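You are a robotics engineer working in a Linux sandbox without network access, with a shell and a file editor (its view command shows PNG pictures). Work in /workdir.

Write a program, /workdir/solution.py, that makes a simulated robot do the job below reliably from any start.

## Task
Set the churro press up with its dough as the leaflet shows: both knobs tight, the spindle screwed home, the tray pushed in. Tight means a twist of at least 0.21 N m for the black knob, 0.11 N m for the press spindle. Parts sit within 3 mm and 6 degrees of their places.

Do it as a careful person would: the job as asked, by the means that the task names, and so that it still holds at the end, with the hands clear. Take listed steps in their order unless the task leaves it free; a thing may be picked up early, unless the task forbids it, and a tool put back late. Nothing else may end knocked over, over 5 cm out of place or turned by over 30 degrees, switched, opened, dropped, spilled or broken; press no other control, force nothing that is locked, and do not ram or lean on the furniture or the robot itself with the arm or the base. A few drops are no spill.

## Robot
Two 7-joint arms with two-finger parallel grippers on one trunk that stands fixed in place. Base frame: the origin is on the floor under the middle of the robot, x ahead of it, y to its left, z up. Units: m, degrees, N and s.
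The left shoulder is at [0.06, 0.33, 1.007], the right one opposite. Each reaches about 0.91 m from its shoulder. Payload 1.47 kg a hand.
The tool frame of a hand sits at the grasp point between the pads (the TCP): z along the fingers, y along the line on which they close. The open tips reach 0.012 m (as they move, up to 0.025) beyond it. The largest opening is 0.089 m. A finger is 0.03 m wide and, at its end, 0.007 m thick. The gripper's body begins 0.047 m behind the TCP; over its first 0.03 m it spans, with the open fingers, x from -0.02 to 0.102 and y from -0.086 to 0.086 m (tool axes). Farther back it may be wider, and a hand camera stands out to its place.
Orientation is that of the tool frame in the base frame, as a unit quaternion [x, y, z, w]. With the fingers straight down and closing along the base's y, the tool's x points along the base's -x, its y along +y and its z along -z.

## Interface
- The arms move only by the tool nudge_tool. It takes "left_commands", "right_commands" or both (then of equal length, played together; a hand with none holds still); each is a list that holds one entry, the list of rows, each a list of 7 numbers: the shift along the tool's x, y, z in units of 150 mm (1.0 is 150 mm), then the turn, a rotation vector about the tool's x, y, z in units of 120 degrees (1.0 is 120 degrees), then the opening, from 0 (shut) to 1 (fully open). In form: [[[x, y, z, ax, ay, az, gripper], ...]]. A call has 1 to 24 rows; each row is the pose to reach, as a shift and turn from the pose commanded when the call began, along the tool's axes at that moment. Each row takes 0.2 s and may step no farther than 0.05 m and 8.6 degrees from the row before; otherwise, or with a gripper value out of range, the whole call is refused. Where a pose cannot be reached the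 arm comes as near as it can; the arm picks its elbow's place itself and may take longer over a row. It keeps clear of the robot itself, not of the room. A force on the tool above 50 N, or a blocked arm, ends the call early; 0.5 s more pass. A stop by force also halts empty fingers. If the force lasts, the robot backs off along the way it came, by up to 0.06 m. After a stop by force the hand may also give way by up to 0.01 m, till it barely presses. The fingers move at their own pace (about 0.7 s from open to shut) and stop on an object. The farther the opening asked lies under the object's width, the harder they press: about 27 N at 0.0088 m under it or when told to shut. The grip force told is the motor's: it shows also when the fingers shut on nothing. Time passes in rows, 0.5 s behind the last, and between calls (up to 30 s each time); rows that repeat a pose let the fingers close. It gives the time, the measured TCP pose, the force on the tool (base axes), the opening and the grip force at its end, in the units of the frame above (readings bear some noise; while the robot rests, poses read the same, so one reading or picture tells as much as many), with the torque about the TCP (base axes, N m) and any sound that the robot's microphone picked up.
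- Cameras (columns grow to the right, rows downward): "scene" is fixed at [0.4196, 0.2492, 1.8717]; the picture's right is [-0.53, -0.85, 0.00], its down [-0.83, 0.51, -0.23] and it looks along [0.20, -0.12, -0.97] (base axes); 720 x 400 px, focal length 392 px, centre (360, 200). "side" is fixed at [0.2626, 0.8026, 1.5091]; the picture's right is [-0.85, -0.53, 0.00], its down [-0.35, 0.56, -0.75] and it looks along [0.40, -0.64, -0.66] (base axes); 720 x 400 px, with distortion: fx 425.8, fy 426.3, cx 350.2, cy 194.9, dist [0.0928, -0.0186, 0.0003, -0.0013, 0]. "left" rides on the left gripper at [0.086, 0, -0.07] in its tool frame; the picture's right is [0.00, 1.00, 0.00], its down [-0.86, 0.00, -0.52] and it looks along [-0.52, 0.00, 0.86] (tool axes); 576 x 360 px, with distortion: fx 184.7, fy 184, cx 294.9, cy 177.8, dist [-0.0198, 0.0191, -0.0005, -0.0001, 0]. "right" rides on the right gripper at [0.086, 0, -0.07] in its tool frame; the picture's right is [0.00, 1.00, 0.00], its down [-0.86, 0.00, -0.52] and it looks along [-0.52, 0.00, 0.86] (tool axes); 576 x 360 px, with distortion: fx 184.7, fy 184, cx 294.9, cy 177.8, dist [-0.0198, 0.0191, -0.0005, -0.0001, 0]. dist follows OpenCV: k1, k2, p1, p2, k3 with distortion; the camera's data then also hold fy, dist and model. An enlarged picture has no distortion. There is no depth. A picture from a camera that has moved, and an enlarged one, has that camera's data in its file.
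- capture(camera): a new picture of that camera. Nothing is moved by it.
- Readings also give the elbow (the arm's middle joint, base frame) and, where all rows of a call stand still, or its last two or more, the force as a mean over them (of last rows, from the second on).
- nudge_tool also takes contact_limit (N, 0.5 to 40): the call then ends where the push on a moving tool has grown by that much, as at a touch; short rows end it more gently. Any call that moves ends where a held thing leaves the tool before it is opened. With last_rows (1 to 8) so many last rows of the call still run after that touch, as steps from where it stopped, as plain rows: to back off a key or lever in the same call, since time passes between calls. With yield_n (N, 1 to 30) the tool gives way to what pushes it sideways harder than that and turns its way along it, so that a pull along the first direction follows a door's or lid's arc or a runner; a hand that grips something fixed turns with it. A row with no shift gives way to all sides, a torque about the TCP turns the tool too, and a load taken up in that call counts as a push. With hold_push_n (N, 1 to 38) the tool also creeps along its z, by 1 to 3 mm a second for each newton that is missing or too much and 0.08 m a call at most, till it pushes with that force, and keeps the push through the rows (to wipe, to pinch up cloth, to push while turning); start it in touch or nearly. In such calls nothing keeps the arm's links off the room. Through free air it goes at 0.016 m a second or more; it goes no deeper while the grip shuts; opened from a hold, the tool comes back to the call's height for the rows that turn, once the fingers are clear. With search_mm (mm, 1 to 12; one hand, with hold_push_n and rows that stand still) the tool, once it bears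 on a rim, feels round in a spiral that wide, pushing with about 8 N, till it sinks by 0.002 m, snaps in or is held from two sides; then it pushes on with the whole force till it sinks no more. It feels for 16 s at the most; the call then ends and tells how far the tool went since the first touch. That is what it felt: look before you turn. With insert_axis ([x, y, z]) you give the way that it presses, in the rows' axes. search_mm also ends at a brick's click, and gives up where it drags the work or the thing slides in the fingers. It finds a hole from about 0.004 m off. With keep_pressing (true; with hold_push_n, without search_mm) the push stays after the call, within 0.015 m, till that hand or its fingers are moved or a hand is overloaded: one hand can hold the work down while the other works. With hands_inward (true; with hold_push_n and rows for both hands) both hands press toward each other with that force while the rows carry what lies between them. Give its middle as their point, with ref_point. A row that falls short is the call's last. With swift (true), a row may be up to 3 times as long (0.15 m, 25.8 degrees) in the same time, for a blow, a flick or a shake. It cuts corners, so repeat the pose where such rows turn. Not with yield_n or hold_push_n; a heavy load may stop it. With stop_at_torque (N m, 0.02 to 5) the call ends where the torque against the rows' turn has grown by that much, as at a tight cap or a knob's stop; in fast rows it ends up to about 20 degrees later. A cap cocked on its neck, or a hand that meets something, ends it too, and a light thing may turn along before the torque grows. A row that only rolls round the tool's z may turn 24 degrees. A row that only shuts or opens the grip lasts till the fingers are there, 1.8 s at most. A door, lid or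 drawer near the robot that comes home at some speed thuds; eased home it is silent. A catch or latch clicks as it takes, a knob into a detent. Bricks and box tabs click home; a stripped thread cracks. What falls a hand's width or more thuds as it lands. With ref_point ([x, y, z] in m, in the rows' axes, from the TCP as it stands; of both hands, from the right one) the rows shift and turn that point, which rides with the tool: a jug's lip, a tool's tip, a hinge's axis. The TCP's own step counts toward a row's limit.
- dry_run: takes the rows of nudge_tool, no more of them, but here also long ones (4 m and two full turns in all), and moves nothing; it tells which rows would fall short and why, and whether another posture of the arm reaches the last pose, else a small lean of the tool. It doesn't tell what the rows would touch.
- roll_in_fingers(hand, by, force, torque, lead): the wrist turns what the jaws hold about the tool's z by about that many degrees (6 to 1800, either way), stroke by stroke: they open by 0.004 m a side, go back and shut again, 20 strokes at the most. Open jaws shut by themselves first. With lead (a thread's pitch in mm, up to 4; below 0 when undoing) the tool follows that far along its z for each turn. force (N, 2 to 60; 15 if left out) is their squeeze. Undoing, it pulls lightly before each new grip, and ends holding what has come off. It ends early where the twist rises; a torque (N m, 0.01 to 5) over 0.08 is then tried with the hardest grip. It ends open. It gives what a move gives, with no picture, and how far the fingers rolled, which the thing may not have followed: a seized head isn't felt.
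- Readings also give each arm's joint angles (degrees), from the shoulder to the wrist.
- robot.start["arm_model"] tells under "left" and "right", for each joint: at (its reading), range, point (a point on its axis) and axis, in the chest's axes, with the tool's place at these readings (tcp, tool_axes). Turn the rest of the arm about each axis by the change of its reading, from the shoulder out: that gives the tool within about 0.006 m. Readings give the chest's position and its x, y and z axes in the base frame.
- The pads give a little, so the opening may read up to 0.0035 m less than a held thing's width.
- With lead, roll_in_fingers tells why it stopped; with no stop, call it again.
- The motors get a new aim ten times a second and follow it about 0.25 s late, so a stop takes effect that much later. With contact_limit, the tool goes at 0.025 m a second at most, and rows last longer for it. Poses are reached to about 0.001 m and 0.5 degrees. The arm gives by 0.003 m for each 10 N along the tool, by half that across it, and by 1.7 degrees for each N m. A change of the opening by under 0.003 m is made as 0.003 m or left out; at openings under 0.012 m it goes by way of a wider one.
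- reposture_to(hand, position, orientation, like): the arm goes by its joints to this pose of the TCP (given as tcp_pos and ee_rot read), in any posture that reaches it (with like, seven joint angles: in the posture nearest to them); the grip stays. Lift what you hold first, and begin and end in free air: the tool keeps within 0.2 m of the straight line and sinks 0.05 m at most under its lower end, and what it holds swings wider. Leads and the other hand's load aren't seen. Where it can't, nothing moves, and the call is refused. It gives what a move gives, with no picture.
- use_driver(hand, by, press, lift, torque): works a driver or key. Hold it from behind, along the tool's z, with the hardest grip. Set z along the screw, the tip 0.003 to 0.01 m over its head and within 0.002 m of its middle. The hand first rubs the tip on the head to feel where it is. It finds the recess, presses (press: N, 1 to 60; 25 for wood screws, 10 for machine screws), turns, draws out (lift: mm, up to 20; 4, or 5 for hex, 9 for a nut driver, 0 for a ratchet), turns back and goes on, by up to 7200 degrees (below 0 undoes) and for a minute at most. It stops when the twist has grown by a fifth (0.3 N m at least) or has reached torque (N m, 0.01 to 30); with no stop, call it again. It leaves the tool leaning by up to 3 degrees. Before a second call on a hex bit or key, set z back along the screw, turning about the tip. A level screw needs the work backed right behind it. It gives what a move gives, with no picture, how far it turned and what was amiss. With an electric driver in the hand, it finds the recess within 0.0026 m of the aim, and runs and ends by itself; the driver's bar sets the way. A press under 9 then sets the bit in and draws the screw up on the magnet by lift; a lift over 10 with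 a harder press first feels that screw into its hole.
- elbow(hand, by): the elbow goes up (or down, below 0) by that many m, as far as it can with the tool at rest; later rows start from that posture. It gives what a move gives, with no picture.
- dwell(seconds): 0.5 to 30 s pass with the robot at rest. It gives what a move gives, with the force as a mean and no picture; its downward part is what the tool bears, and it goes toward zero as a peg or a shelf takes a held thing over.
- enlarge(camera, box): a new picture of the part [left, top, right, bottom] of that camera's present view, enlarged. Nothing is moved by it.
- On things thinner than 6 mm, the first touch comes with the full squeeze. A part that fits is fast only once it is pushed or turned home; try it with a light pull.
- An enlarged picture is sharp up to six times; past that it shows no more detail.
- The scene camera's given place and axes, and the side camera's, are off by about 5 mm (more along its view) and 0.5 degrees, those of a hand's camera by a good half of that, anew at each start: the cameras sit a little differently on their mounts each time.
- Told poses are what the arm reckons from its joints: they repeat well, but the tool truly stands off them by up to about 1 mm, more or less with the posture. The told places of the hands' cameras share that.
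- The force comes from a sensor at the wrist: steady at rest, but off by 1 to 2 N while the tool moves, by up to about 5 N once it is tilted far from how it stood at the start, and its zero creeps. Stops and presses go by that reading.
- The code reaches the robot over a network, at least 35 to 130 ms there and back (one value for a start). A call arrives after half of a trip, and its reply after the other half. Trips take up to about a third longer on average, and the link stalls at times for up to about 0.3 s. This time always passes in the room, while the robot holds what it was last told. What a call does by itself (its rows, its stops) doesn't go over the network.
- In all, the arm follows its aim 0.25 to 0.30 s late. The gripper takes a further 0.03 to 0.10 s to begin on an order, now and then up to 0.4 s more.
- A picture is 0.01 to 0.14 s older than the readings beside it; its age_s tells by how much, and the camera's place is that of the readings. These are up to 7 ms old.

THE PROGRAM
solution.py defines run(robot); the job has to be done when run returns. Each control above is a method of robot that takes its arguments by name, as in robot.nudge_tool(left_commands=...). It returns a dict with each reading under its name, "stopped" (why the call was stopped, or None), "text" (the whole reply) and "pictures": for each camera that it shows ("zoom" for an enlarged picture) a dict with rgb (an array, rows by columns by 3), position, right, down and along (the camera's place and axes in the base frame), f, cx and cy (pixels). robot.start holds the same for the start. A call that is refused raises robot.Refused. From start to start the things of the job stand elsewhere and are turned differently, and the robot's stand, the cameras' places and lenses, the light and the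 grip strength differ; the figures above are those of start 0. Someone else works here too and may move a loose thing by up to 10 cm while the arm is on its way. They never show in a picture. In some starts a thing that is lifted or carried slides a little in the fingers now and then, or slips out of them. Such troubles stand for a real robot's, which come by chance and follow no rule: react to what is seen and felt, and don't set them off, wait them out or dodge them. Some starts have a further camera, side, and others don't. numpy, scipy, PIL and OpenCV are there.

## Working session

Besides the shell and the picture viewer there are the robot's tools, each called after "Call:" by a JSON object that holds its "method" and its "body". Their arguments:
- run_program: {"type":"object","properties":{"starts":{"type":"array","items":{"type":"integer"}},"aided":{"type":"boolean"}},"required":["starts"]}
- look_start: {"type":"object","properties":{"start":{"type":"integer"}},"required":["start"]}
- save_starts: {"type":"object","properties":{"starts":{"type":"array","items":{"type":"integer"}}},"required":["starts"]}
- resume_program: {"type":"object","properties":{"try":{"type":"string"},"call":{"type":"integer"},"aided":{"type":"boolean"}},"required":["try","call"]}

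Start 0 reads:
clock: 0.0
left_tcp_pos: [0.4052, 0.2232, 1.1034]
left_ee_rot: [0.001, 1.0, 0.0, 0.0]
left_contact_force: [0.0, 0.0, 0.0]
left_moment: [0.0, 0.0, 0.0]
left_finger_gap: 0.0887
left_grip_force: 0.1
left_joint angles: [36.2, -23.1, -14.8, 116.3, -5.8, 86.2, -157.1]
left_elbow: [0.013, 0.381, 1.296]
right_tcp_pos: [0.439, -0.146, 1.0221]
right_ee_rot: [0.0, 1.0, 0.0, 0.0]
right_contact_force: [0.0, 0.0, 0.0]
right_moment: [0.0, 0.0, 0.0]
right_finger_gap: 0.0887
right_grip_force: 0.1
right_joint angles: [83.3, -18.3, -50.7, 119.1, -14.7, 73.3, -141.6]
right_elbow: [0.093, -0.395, 1.2958]
chest position: [-0.0001, 0.0001, 1.0071]
chest axes: [[1.0, -0.0004, 0.0], [0.0004, 1.0, 0.0], [0.0, 0.0, 1.0]]
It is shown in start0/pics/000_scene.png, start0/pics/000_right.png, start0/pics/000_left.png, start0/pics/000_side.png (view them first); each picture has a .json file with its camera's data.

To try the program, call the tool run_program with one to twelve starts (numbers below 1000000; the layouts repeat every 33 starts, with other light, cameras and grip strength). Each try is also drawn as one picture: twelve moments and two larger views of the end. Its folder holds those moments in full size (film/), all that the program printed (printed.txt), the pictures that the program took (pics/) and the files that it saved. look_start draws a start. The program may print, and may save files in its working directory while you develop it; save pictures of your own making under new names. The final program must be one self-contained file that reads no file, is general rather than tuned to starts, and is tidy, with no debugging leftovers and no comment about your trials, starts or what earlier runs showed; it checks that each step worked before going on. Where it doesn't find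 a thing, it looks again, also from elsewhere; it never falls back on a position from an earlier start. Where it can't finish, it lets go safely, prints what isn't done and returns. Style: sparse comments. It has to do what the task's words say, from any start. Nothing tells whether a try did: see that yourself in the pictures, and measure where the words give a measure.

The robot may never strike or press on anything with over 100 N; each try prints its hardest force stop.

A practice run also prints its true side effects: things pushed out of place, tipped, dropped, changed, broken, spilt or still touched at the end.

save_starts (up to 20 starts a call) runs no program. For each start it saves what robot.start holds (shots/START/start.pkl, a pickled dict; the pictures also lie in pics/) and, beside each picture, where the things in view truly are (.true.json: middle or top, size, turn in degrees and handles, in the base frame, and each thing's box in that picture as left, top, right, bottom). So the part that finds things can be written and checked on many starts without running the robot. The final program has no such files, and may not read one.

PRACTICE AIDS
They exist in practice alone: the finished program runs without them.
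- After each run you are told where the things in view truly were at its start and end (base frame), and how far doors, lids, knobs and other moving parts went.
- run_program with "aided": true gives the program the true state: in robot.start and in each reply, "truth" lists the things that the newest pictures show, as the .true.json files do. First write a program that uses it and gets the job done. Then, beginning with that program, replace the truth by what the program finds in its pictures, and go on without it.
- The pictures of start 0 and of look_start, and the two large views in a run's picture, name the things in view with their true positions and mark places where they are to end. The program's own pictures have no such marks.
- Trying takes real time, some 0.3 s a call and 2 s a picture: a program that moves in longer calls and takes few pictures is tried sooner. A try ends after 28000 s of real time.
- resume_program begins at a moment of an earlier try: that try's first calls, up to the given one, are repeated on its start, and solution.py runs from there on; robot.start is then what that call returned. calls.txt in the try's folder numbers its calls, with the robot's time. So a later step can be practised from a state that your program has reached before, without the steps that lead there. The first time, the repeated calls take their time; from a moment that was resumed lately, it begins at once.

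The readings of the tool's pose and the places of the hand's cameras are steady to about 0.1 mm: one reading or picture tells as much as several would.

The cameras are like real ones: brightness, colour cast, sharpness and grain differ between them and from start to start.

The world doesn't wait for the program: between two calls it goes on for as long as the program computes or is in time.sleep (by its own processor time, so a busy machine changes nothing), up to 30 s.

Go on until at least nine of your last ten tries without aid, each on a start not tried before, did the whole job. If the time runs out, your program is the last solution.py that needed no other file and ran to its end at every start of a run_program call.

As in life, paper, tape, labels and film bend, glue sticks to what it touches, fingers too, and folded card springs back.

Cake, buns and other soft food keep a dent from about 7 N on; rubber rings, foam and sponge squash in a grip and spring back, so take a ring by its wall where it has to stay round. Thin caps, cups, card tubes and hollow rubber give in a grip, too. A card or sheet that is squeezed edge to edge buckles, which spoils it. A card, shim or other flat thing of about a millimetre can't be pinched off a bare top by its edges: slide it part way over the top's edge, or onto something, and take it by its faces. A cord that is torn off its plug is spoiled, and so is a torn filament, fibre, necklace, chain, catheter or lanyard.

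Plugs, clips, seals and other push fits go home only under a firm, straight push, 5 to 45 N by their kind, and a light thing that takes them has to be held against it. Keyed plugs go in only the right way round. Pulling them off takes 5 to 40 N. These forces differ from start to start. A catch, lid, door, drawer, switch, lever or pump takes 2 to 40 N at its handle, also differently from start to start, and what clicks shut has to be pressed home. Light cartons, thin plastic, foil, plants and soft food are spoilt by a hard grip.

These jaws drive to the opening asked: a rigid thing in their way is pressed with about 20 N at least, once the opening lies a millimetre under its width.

```bash
cd /workdir; ls -laR . | head -50; cat start0/pics/*.json; nproc; free -g; python3 -V
```

```text
.:
total 16
drwxr-xr-x  4 agent agent 4096 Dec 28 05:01 .
drwxr-xr-x 22 root  root  4096 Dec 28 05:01 ..
drwxr-xr-x  2 agent agent 4096 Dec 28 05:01 pics
drwxr-xr-x  3 agent agent 4096 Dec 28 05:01 start0

./pics:
total 8
drwxr-xr-x 2 agent agent 4096 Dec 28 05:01 .
drwxr-xr-x 4 agent agent 4096 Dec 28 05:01 ..

./start0:
total 12
drwxr-xr-x 3 agent agent 4096 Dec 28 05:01 .
drwxr-xr-x 4 agent agent 4096 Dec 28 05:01 ..
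drwxr-xr-x 2 agent agent 4096 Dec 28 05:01 pics

./start0/pics:
total 1372
drwxr-xr-x 2 agent agent   4096 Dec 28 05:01 .
drwxr-xr-x 3 agent agent   4096 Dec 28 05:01 ..
-rw-r--r-- 1 agent agent    275 Jan  1  1970 000_left.json
-rw-r--r-- 1 agent agent 275682 Jan  1  1970 000_left.png
-rw-r--r-- 1 agent agent    278 Jan  1  1970 000_right.json
-rw-r--r-- 1 agent agent 310527 Jan  1  1970 000_right.png
-rw-r--r-- 1 agent agent    199 Jan  1  1970 000_scene.json
-rw-r--r-- 1 agent agent 428796 Jan  1  1970 000_scene.png
-rw-r--r-- 1 agent agent    277 Jan  1  1970 000_side.json
-rw-r--r-- 1 agent agent 360078 Jan  1  1970 000_side.png
{"position": [0.3194, 0.2227, 1.1739], "right": [0.0026, 1.0, -0.0001], "down": [0.8572, -0.0022, 0.515], "along": [0.515, -0.0014, -0.8573], "f": 184.7, "cx": 294.9, "cy": 177.8, "fy": 184.0, "dist": [-0.0198, 0.0191, -0.0005, -0.0001, 0], "model": "radial", "age_s": 0.045}{"position": [0.3519, -0.1454, 1.0919], "right": [0.0016, 1.0, -0.0006], "down": [0.8567, -0.0011, 0.5158], "along": [0.5158, -0.0014, -0.8567], "f": 184.7, "cx": 294.9, "cy": 177.8, "fy": 184.0, "dist": [-0.0198, 0.0191, -0.0005, -0.0001, 0], "model": "radial", "age_s": 0.033}{"position": [0.4196, 0.2492, 1.8717], "right": [-0.5285, -0.8489, 0.0], "down": [-0.8261, 0.5143, -0.2305], "along": [0.1957, -0.1218, -0.9731], "f": 391.7, "cx": 360.0, "cy": 200.0, "age_s": 0.041}{"position": [0.2626, 0.8026, 1.5091], "right": [-0.8468, -0.5319, 0.0], "down": [-0.3512, 0.5592, -0.751], "along": [0.3995, -0.6359, -0.6603], "f": 425.8, "cx": 350.2, "cy": 194.9, "fy": 426.3, "dist": [0.0928, -0.0186, 0.0003, -0.0013, 0], "model": "radial", "age_s": 0.078}2
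               total        used        free      shared  buff/cache   available
Mem:               3           0           3           0           0           3
Swap:              0           0           0
Python 3.13.15
```

View /workdir/start0/pics/000_scene.png

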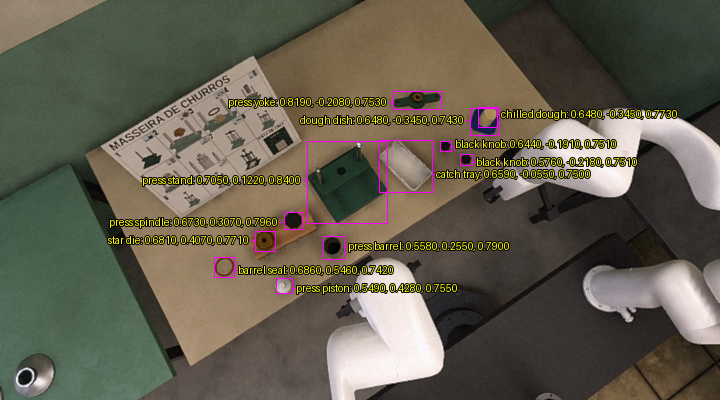

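View /workdir/start0/pics/000_right.png

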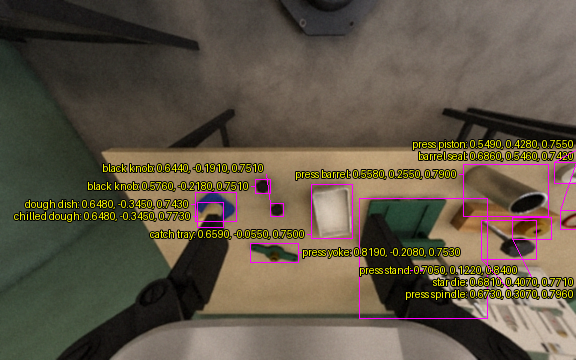

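View /workdir/start0/pics/000_left.png

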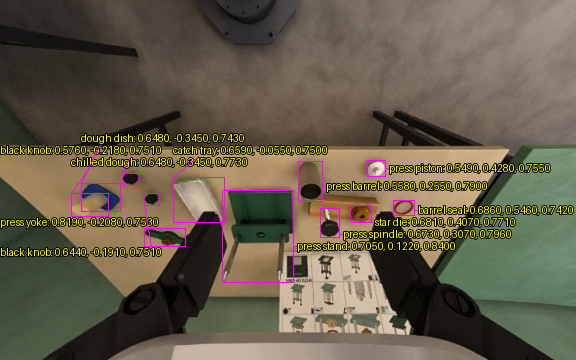

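View /workdir/start0/pics/000_side.png

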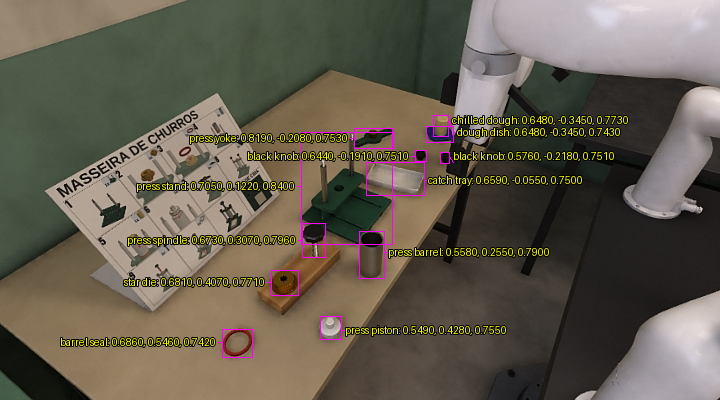

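```bash
cd /workdir; cat > solution.py <<'E'
import numpy as np, cv2, json
def run(robot):
    s=robot.start
    for k,v in s.items():
        if k!='pictures': print(k, v)
    def z(cam,box,name):
        r=robot.enlarge(camera=cam,box=box)
        p=r['pictures']['zoom']
        print(name,{k:v for k,v in p.items() if k!='rgb'},p['rgb'].shape, r['text'])
    z('scene',[100,50,310,220],'a')
    z('scene',[100,110,220,220],'a')
    z('scene',[190,50,310,170],'a')
    z('side',[40,85,290,315],'b')
    z('side',[40,150,180,315],'b')
    z('side',[150,85,290,250],'b')
    z('side',[290,140,410,250],'b')
    z('side',[210,210,400,370],'b')
    z('side',[340,100,470,210],'b')
    z('left',[275,245,420,340],'b')
    z('scene',[295,130,400,230],'a')
E
```

```text
(no output)
```

Call:
{"method": "run_program", "body": {"starts": [0], "aided": true}}

```text
start 0: the program ran to its end; ended at 1 s after 11 calls; force stops 0; side effects: none; picture: runs/001_start0/film.png
truly, at the start (base frame, m): press stand middle [0.705, 0.122, 0.84], turned -89.0 degrees; star die middle [0.681, 0.407, 0.771], turned -95.0 degrees; barrel seal middle [0.686, 0.546, 0.742], turned -106.0 degrees; press barrel middle [0.558, 0.255, 0.79], turned -105.0 degrees; chilled dough middle [0.648, -0.345, 0.773], turned -51.0 degrees; press piston middle [0.549, 0.428, 0.755], turned -65.0 degrees; press yoke middle [0.819, -0.208, 0.753], turned -113.0 degrees; catch tray middle [0.659, -0.055, 0.75], turned -79.0 degrees; black knob middle [0.576, -0.218, 0.751], turned -83.0 degrees; black knob middle [0.644, -0.191, 0.751], turned -83.0 degrees; press spindle middle [0.673, 0.307, 0.796], turned -95.0 degrees; dough dish middle [0.648, -0.345, 0.743], turned -51.0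 degrees
truly, at the end (base frame, m): press stand middle [0.705, 0.122, 0.84], turned -89.0 degrees; star die middle [0.681, 0.407, 0.771], turned -95.0 degrees; barrel seal middle [0.686, 0.546, 0.742], turned -106.0 degrees; press barrel middle [0.558, 0.255, 0.79], turned -105.0 degrees; chilled dough middle [0.648, -0.345, 0.773], turned -51.0 degrees; press piston middle [0.549, 0.428, 0.755], turned -65.0 degrees; press yoke middle [0.819, -0.208, 0.753], turned -113.0 degrees; catch tray middle [0.659, -0.055, 0.75], turned -79.0 degrees; black knob middle [0.576, -0.218, 0.751], turned -83.0 degrees; black knob middle [0.644, -0.191, 0.751], turned -83.0 degrees; press spindle middle [0.673, 0.307, 0.796], turned -95.0 degrees; dough dish middle [0.648, -0.345, 0.743], turned -51.0 degrees
9731]), 'f': 1305.7, 'cx': 726.7, 'cy': 500.0, 'age_s': 0.048} (400, 720, 3) 3.33 times; it has an f, cx and cy of its own
b {'position': array([0.2626, 0.8026, 1.5091]), 'right': array([-0.8468, -0.5319,  0.    ]), 'down': array([-0.3512,  0.5592, -0.751 ]), 'along': array([ 0.3995, -0.6359, -0.6603]), 'f': 745.1, 'cx': 637.1, 'cy': 190.5, 'age_s': 0.082} (399, 720, 3) 1.75 times; it has an f, cx and cy of its own
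b {'position': array([0.2626, 0.8026, 1.5091]), 'right': array([-0.8468, -0.5319,  0.    ]), 'down': array([-0.3512,  0.5592, -0.751 ]), 'along': array([ 0.3995, -0.6359, -0.6603]), 'f': 1050.7, 'cx': 898.5, 'cy': 108.8, 'age_s': 0.069} (399, 720, 3) 2.47 times; it has an f, cx and cy of its own
b {'position': array([0.2626, 0.8026, 1.5091]), 'right': array([-0.8468, -0.5319,  0.    ]), 'down': array([-0.3512,  0.5592, -0.751 ]), 'along': array([ 0.3995, -0.6359, -0.6603]), 'f': 1036.6, 'cx': 671.2, 'cy': 265.1, 'age_s': 0.046} (399, 720, 3) 2.43 times; it has an f, cx and cy of its own
b {'position': array([0.2626, 0.8026, 1.5091]), 'right': array([-0.8468, -0.5319,  0.    ]), 'down': array([-0.3512,  0.5592, -0.751 ]), 'along': array([ 0.3995, -0.6359, -0.6603]), 'f': 1546.4, 'cx': 360.5, 'cy': 198.9, 'age_s': 0.044} (399, 720, 3) 3.63 times; it has an f, cx and cy of its own
b {'position': array([0.2626, 0.8026, 1.5091]), 'right': array([-0.8468, -0.5319,  0.    ]), 'down': array([-0.3512,  0.5592, -0.751 ]), 'along': array([ 0.3995, -0.6359, -0.6603]), 'f': 1078.9, 'cx': 472.6, 'cy': -37.8, 'age_s': 0.107} (399, 720, 3) 2.53 times; it has an f, cx and cy of its own
b {'position': array([0.2626, 0.8026, 1.5091]), 'right': array([-0.8468, -0.5319,  0.    ]), 'down': array([-0.3512,  0.5592, -0.751 ]), 'along': array([ 0.3995, -0.6359, -0.6603]), 'f': 1551.1, 'cx': 161.5, 'cy': 343.7, 'age_s': 0.104} (399, 720, 3) 3.64 times; it has an f, cx and cy of its own
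b {'position': array([0.3193, 0.2229, 1.1739]), 'right': array([ 2.3e-03,  1.0e+00, -2.0e-04]), 'down': array([ 0.8572, -0.0018,  0.515 ]), 'along': array([ 0.515 , -0.0012, -0.8572]), 'f': 689.6, 'cx': 90.4, 'cy': -252.8, 'age_s': 0.026} (358, 576, 3) 3.73 times; it has an f, cx and cy of its own
a {'position': array([0.4196, 0.2492, 1.8717]), 'right': array([-0.5285, -0.8489,  0.    ]), 'down': array([-0.8261,  0.5143, -0.2305]), 'along': array([ 0.1957, -0.1218, -0.9731]), 'f': 1566.9, 'cx': 410.0, 'cy': 280.0, 'age_s': 0.042} (400, 720, 3) 4.00 times; it has an f, cx and cy of its own
```

Call:
{"method": "save_starts", "body": {"starts": [0,1,2,3,4,5,6,7,8,9,10,11,12,13,14,15,16,17,18,19]}}

```text
shots/0: start.pkl, pics/000_scene.true.json, pics/000_right.true.json, pics/000_left.true.json, pics/000_side.true.json
shots/1: start.pkl, pics/000_scene.true.json, pics/000_right.true.json, pics/000_left.true.json, pics/000_side.true.json
shots/2: start.pkl, pics/000_scene.true.json, pics/000_right.true.json, pics/000_left.true.json, pics/000_side.true.json
shots/3: start.pkl, pics/000_scene.true.json, pics/000_right.true.json, pics/000_left.true.json, pics/000_side.true.json
shots/4: start.pkl, pics/000_scene.true.json, pics/000_right.true.json, pics/000_left.true.json, pics/000_side.true.json
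shots/5: start.pkl, pics/000_scene.true.json, pics/000_right.true.json, pics/000_left.true.json, pics/000_side.true.json
shots/6: start.pkl, pics/000_scene.true.json, pics/000_right.true.json, pics/000_left.true.json, pics/000_side.true.json
shots/7: start.pkl, pics/000_scene.true.json, pics/000_right.true.json, pics/000_left.true.json, pics/000_side.true.json
shots/8: start.pkl, pics/000_scene.true.json, pics/000_right.true.json, pics/000_left.true.json, pics/000_side.true.json
shots/9: start.pkl, pics/000_scene.true.json, pics/000_right.true.json, pics/000_left.true.json, pics/000_side.true.json
shots/10: start.pkl, pics/000_scene.true.json, pics/000_right.true.json, pics/000_left.true.json, pics/000_side.true.json
shots/11: start.pkl, pics/000_scene.true.json, pics/000_right.true.json, pics/000_left.true.json, pics/000_side.true.json
shots/12: start.pkl, pics/000_scene.true.json, pics/000_right.true.json, pics/000_left.true.json, pics/000_side.true.json
shots/13: start.pkl, pics/000_scene.true.json, pics/000_right.true.json, pics/000_left.true.json, pics/000_side.true.json
shots/14: start.pkl, pics/000_scene.true.json, pics/000_right.true.json, pics/000_left.true.json, pics/000_side.true.json
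shots/15: start.pkl, pics/000_scene.true.json, pics/000_right.true.json, pics/000_left.true.json, pics/000_side.true.json
shots/16: start.pkl, pics/000_scene.true.json, pics/000_right.true.json, pics/000_left.true.json, pics/000_side.true.json
shots/17: start.pkl, pics/000_scene.true.json, pics/000_right.true.json, pics/000_left.true.json, pics/000_side.true.json
shots/18: start.pkl, pics/000_scene.true.json, pics/000_right.true.json, pics/000_left.true.json, pics/000_side.true.json
shots/19: start.pkl, pics/000_scene.true.json, pics/000_right.true.json, pics/000_left.true.json, pics/000_side.true.json
```

```bash
cd /workdir; ls -R runs/001_start0; head -c 7000 runs/001_start0/printed.txt; cat shots/0/pics/000_scene.true.json
```

```text
runs/001_start0:
calls.txt
film
film.png
pics
printed.txt
solution.py

runs/001_start0/film:
00_0s.png
01_0s.png
02_0s.png
03_0s.png
04_0s.png
05_0s.png
06_1s.png
07_1s.png
08_1s.png
09_1s.png
10_1s.png
11_1s.png

runs/001_start0/pics:
000_left.json
000_left.png
000_right.json
000_right.png
000_scene.json
000_scene.png
000_side.json
000_side.png
001_zoom.json
001_zoom.png
002_zoom.json
002_zoom.png
003_zoom.json
003_zoom.png
004_zoom.json
004_zoom.png
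005_zoom.json
005_zoom.png
006_zoom.json
006_zoom.png
007_zoom.json
007_zoom.png
008_zoom.json
008_zoom.png
009_zoom.json
009_zoom.png
010_zoom.json
010_zoom.png
011_zoom.json
011_zoom.png
stopped None
text clock: 0.0
left_tcp_pos: [0.4052, 0.2232, 1.1034]
left_ee_rot: [0.001, 1.0, 0.0, 0.0]
left_contact_force: [0.0, 0.0, 0.0]
left_moment: [0.0, 0.0, 0.0]
left_finger_gap: 0.0887
left_grip_force: 0.1
left_joint angles: [36.2, -23.1, -14.8, 116.3, -5.8, 86.2, -157.1]
left_elbow: [0.013, 0.381, 1.296]
right_tcp_pos: [0.439, -0.146, 1.0221]
right_ee_rot: [0.0, 1.0, 0.0, 0.0]
right_contact_force: [0.0, 0.0, 0.0]
right_moment: [0.0, 0.0, 0.0]
right_finger_gap: 0.0887
right_grip_force: 0.1
right_joint angles: [83.3, -18.3, -50.7, 119.1, -14.7, 73.3, -141.6]
right_elbow: [0.093, -0.395, 1.2958]
chest position: [-0.0001, 0.0001, 1.0071]
chest axes: [[1.0, -0.0004, 0.0], [0.0004, 1.0, 0.0], [0.0, 0.0, 1.0]]
clock 0.0
left_tcp_pos [0.4052, 0.2232, 1.1034]
left_ee_rot [0.001, 1.0, 0.0, 0.0]
left_contact_force [0.0, 0.0, 0.0]
left_moment [0.0, 0.0, 0.0]
left_finger_gap 0.0887
left_grip_force 0.1
left_joint angles [36.2, -23.1, -14.8, 116.3, -5.8, 86.2, -157.1]
left_elbow [0.013, 0.381, 1.296]
right_tcp_pos [0.439, -0.146, 1.0221]
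right_ee_rot [0.0, 1.0, 0.0, 0.0]
right_contact_force [0.0, 0.0, 0.0]
right_moment [0.0, 0.0, 0.0]
right_finger_gap 0.0887
right_grip_force 0.1
right_joint angles [83.3, -18.3, -50.7, 119.1, -14.7, 73.3, -141.6]
right_elbow [0.093, -0.395, 1.2958]
chest position [-0.0001, 0.0001, 1.0071]
chest axes [[1.0, -0.0004, 0.0], [0.0004, 1.0, 0.0], [0.0, 0.0, 1.0]]
truth [{'name': 'press stand', 'centre': [0.705, 0.122, 0.84], 'size': [0.18, 0.17, 0.2], 'yaw': -89.0, 'tilt': 0, 'foot_top_z': [0.74, 0.94]}, {'name': 'star die', 'centre': [0.681, 0.407, 0.771], 'size': [0.056, 0.056, 0.034], 'yaw': -95.0, 'tilt': 0, 'foot_top_z': [0.754, 0.788]}, {'name': 'barrel seal', 'centre': [0.686, 0.546, 0.742], 'size': [0.055, 0.055, 0.005], 'yaw': -106.0, 'tilt': 0, 'foot_top_z': [0.74, 0.745]}, {'name': 'press barrel', 'centre': [0.558, 0.255, 0.79], 'size': [0.051, 0.051, 0.1], 'yaw': -105.0, 'tilt': 0, 'foot_top_z': [0.74, 0.84]}, {'name': 'chilled dough', 'centre': [0.648, -0.345, 0.773], 'size': [0.04, 0.04, 0.058], 'yaw': -51.0, 'tilt': 0, 'foot_top_z': [0.744, 0.802]}, {'name': 'press piston', 'centre': [0.549, 0.428, 0.755], 'size': [0.042, 0.042, 0.03], 'yaw': -65.0, 'tilt': 0, 'foot_top_z': [0.74, 0.77]}, {'name': 'press yoke', 'centre': [0.819, -0.208, 0.753], 'size': [0.15, 0.057, 0.026], 'yaw': -113.0, 'tilt': 0, 'foot_top_z': [0.74, 0.766]}, {'name': 'catch tray', 'centre': [0.659, -0.055, 0.75], 'size': [0.082, 0.15, 0.02], 'yaw': -79.0, 'tilt': 0, 'foot_top_z': [0.74, 0.76]}, {'name': 'black knob', 'centre': [0.576, -0.218, 0.751], 'size': [0.03, 0.031, 0.023], 'yaw': -83.0, 'tilt': 0, 'foot_top_z': [0.74, 0.763]}, {'name': 'black knob', 'centre': [0.644, -0.191, 0.751], 'size': [0.03, 0.031, 0.023], 'yaw': -83.0, 'tilt': 0, 'foot_top_z': [0.74, 0.763]}, {'name': 'press spindle',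 'centre': [0.673, 0.307, 0.796], 'size': [0.048, 0.048, 0.104], 'yaw': -95.0, 'tilt': 0, 'foot_top_z': [0.744, 0.848]}, {'name': 'dough dish', 'centre': [0.648, -0.345, 0.743], 'size': [0.08, 0.08, 0.007], 'yaw': -51.0, 'tilt': 0, 'foot_top_z': [0.74, 0.747]}]
arm_model {'left': {'at': [36.24, -23.1, -14.8, 116.27, -5.76, 86.21, -157.13], 'range': [[-175.0, 175.0], [-116.0, 118.0], [-175.0, 175.0], [-3.0, 181.0], [-175.0, 175.0], [-95.0, 178.0], [-175.0, 175.0]], 'point': [[0.06, 0.33, 0.0], [0.06, 0.33, 0.0], [-0.0327, 0.3979, 0.2695], [0.0129, 0.3812, 0.2894], [0.3353, 0.253, 0.3434], [0.3353, 0.253, 0.3434], [0.4052, 0.2234, 0.2463]], 'axis': [[0.0, 0.0, -1.0], [0.5911, 0.8066, 0.0], [0.3164, -0.2319, -0.9198], [0.3819, 0.9187, -0.1002], [-0.9187, 0.3892, 0.067], [0.3901, 0.9208, -0.0001], [0.0008, -0.0003, 1.0]], 'slides': [False, False, False, False, False, False, False], 'tcp': [0.4051, 0.2234, 0.0965], 'tool_axes': [[-1.0, 0.0016, 0.0008], [0.0016, 1.0, 0.0003], [-0.0008, 0.0003, -1.0]]}, 'right': {'at': [83.32, -18.3, -50.71, 119.1, -14.72, 73.27, -141.57], 'range': [[-175.0, 175.0], [-116.0, 118.0], [-175.0, 175.0], [-3.0, 181.0], [-175.0, 175.0], [-95.0, 178.0], [-175.0, 175.0]], 'point': [[0.06, -0.33, 0.0], [0.06, -0.33, 0.0], [0.0493, -0.4214, 0.2782], [0.0933, -0.3948, 0.2886], [0.3795, -0.193, 0.2618], [0.3795, -0.193, 0.2618], [0.4391, -0.1459, 0.1648]], 'axis': [[0.0, 0.0, 1.0], [-0.9932, 0.1163, 0.0], [-0.0365, -0.3119, 0.9494], [-0.5435, 0.8035, 0.243], [0.7505, 0.5948, -0.288], [-0.6212, 0.7836, -0.0004], [0.0001, -0.0003, -1.0]], 'slides': [False, False, False, False, False, False, False], 'tcp': [0.4391, -0.1459, 0.015], 'tool_axes': [[-1.0, 0.0004, -0.0001], [0.0004, 1.0, -0.0003], [0.0001, -0.0003, -1.0]]}}
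a {'position': array([0.4196, 0.2492, 1.8717]), 'right': array([-0.5285, -0.8489,  0.    ]), 'down': array([-0.8261,  0.5143, -0.2305]), 'along': array([ 0.1957, -0.1218, -0.9731]), 'f': 921.7, 'cx': 724.7, 'cy': 352.9, 'age_s': 0.064} (400, 720, 3) 2.35 times; it has an f, cx and cy of its own
a {'position': array([0.4196, 0.2492, 1.8717]), 'right': array([-0.5285, -0.8489,  0.    ]), 'down': array([-0.8261,  0.5143, -0.2305]), 'along': array([ 0.1957, -0.1218, -0.9731]), 'f': 1424.4, 'cx': 1087.3, 'cy': 327.3, 'age_s': 0.061} (400, 720, 3) 3.64 times; it has an f, cx and cy of its own
a {'position': array([0.4196, 0.2492, 1.8717]), 'right': array([-0.5285, -0.8489,  0.    ]), 'down': array([-0.8261,  0.5143, -0.2305]), 'along': array([ 0.1957, -0.1218, -0.9731]), 'f': 1305.7, 'cx': 726.7, 'cy': 500.0, 'age_s': 0.048} (400, 720, 3) 3.33 times; it has an f, cx and cy of its own
b {'position': array([0.2626, 0.8026, 1.5091]), 'right': array([-0.8468, -0.5319,  0.    ]), 'down': array([-0.3512,  0.5592, -0.751 ]), 'along': array([ 0.3995, -0.6359, -0.6603]), 'f': 745.1, 'cx': 637.1, 'cy': 190.5, 'age_s': 0.082} (399, 720, 3) 1.75 times; it has an f, cx and cy of its own
b {'position': array([0.2626, 0.8026, 1.5091]), 'right': array([-0.8468, -0.5319,  0.    ]), 'down': array([-0.3512,  0.5592, -0.751 ]), 'along': array([ 0.3995, -0.6359, -0.6603]), 'f': 1050.7, 'cx': 898.5, 'cy': 108.8, 'age_s': 0.069} (399, 720, 3) 2.47 times; it has an f, cx and cy of its own
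b {'position': array([0.2626, 0.8026, 1.5091]), 'right': array([-0.8468, -0.5319,  0.    ]), 'down': array([-0.3512,  0.5592, -0.751 ]), 'along': array([ 0.3995, -0.6359, -0.6603]), 'f': 1036.6, 'cx': 671.2, 'cy': 265.1, 'age_s': 0.046} (399, 720, 3) 2.43 times; it has an f, cx and cy of its own
b {'position': array([0.2626, 0.8026, 1.5091]), 'right': array([-0.8468, -0.5319,  0.    ]), 'down': array([-0.3512,  0.5592, -0.751 ]), 'along': array([ 0.3995, -0.6359, -0.6603]), 'f': 1546.4, 'cx': 360.5, 'cy': 198.9, 'age_s': 0.044} (399, 720, 3) 3.63 times; it has an f, cx and cy of its own
b {'position': array([0.2626, 0.8026, 1.5091]), 'right': array([-0.8468, -0.5319,  0.    ]), 'down': array([-0.3512,  0.5592, -0.751 ]), 'along': array([ 0.3995, -0.6359, -0.6603]), 'f': 1078.9, 'cx': 472.6, 'cy': -37.8, 'age_s': 0.107} (399, 720, 3) 2.53 times; it has an f, cx and cy of its own
b {'posi{"time_s": 0.0, "things": [{"name": "press stand", "centre": [0.705, 0.122, 0.84], "size": [0.18, 0.17, 0.2], "yaw": -89.0, "tilt": 0, "foot_top_z": [0.74, 0.94], "box": [307, 141, 387, 223]}, {"name": "star die", "centre": [0.681, 0.407, 0.771], "size": [0.056, 0.056, 0.034], "yaw": -95.0, "tilt": 0, "foot_top_z": [0.754, 0.788], "box": [255, 231, 275, 251]}, {"name": "barrel seal", "centre": [0.686, 0.546, 0.742], "size": [0.055, 0.055, 0.005], "yaw": -106.0, "tilt": 0, "foot_top_z": [0.74, 0.745], "box": [214, 257, 234, 277]}, {"name": "press barrel", "centre": [0.558, 0.255, 0.79], "size": [0.051, 0.051, 0.1], "yaw": -105.0, "tilt": 0, "foot_top_z": [0.74, 0.84], "box": [323, 236, 344, 259]}, {"name": "chilled dough", "centre": [0.648, -0.345, 0.773], "size": [0.04, 0.04, 0.058], "yaw": -51.0, "tilt": 0, "foot_top_z": [0.744, 0.802], "box": [478, 107, 497, 127]}, {"name": "press piston",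 "centre": [0.549, 0.428, 0.755], "size": [0.042, 0.042, 0.03], "yaw": -65.0, "tilt": 0, "foot_top_z": [0.74, 0.77], "box": [276, 278, 292, 293]}, {"name": "press yoke", "centre": [0.819, -0.208, 0.753], "size": [0.15, 0.057, 0.026], "yaw": -113.0, "tilt": 0, "foot_top_z": [0.74, 0.766], "box": [393, 91, 441, 109]}, {"name": "catch tray", "centre": [0.659, -0.055, 0.75], "size": [0.082, 0.15, 0.02], "yaw": -79.0, "tilt": 0, "foot_top_z": [0.74, 0.76], "box": [379, 140, 432, 192]}, {"name": "black knob", "centre": [0.576, -0.218, 0.751], "size": [0.03, 0.031, 0.023], "yaw": -83.0, "tilt": 0, "foot_top_z": [0.74, 0.763], "box": [460, 154, 472, 165]}, {"name": "black knob", "centre": [0.644, -0.191, 0.751], "size": [0.03, 0.031, 0.023], "yaw": -83.0, "tilt": 0, "foot_top_z": [0.74, 0.763], "box": [440, 141, 451, 151]}, {"name": "press spindle", "centre": [0.673, 0.307, 0.796], "size": [0.048, 0.048, 0.104], "yaw": -95.0, "tilt": 0, "foot_top_z": [0.744, 0.848], "box": [284, 212, 302, 229]}, {"name": "dough dish", "centre": [0.648, -0.345, 0.743], "size": [0.08, 0.08, 0.007], "yaw": -51.0, "tilt": 0, "foot_top_z": [0.74, 0.747], "box": [470, 108, 499, 135]}]}
```

View /workdir/runs/001_start0/pics/001_zoom.png

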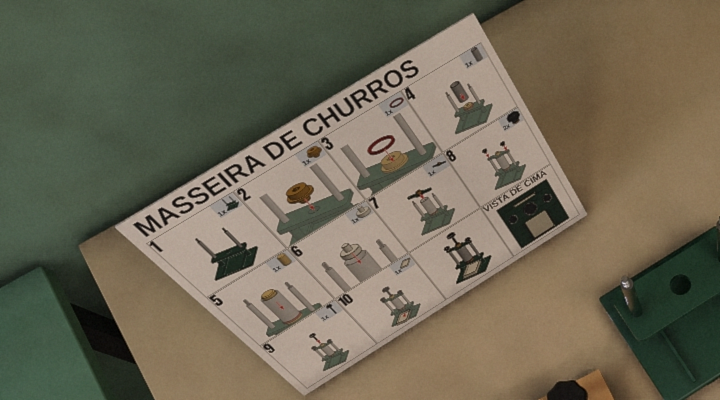

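View /workdir/runs/001_start0/pics/005_zoom.png

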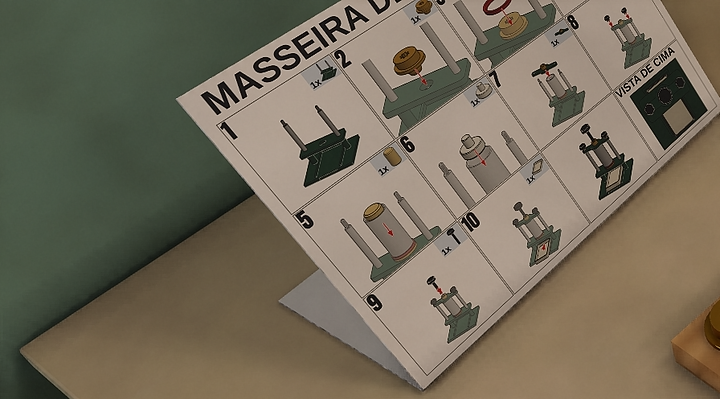

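View /workdir/runs/001_start0/pics/007_zoom.png

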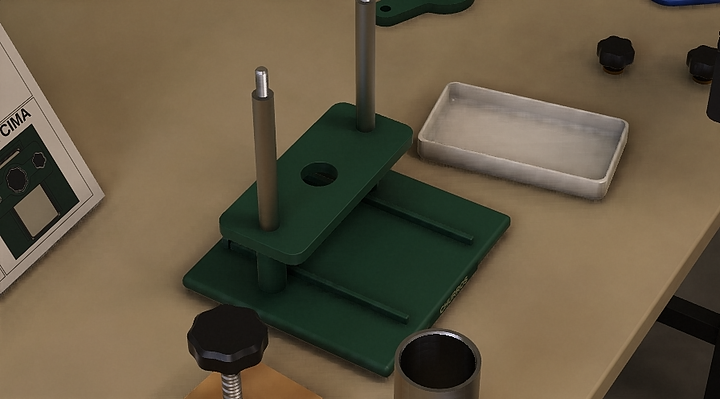

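View /workdir/runs/001_start0/pics/008_zoom.png

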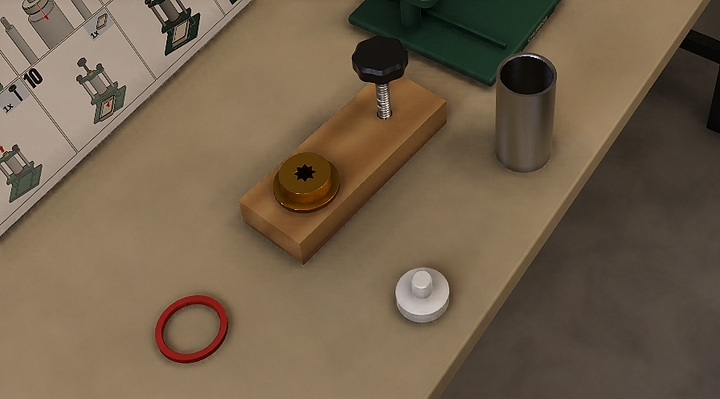

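View /workdir/runs/001_start0/pics/010_zoom.png

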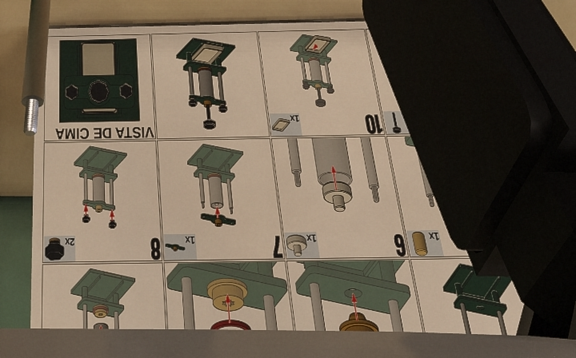

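Call:
{"method": "save_starts", "body": {"starts": [20,21,22]}}

```text
shots/20: start.pkl, pics/000_scene.true.json, pics/000_right.true.json, pics/000_left.true.json, pics/000_side.true.json
shots/21: start.pkl, pics/000_scene.true.json, pics/000_right.true.json, pics/000_left.true.json, pics/000_side.true.json
shots/22: start.pkl, pics/000_scene.true.json, pics/000_right.true.json, pics/000_left.true.json, pics/000_side.true.json
```

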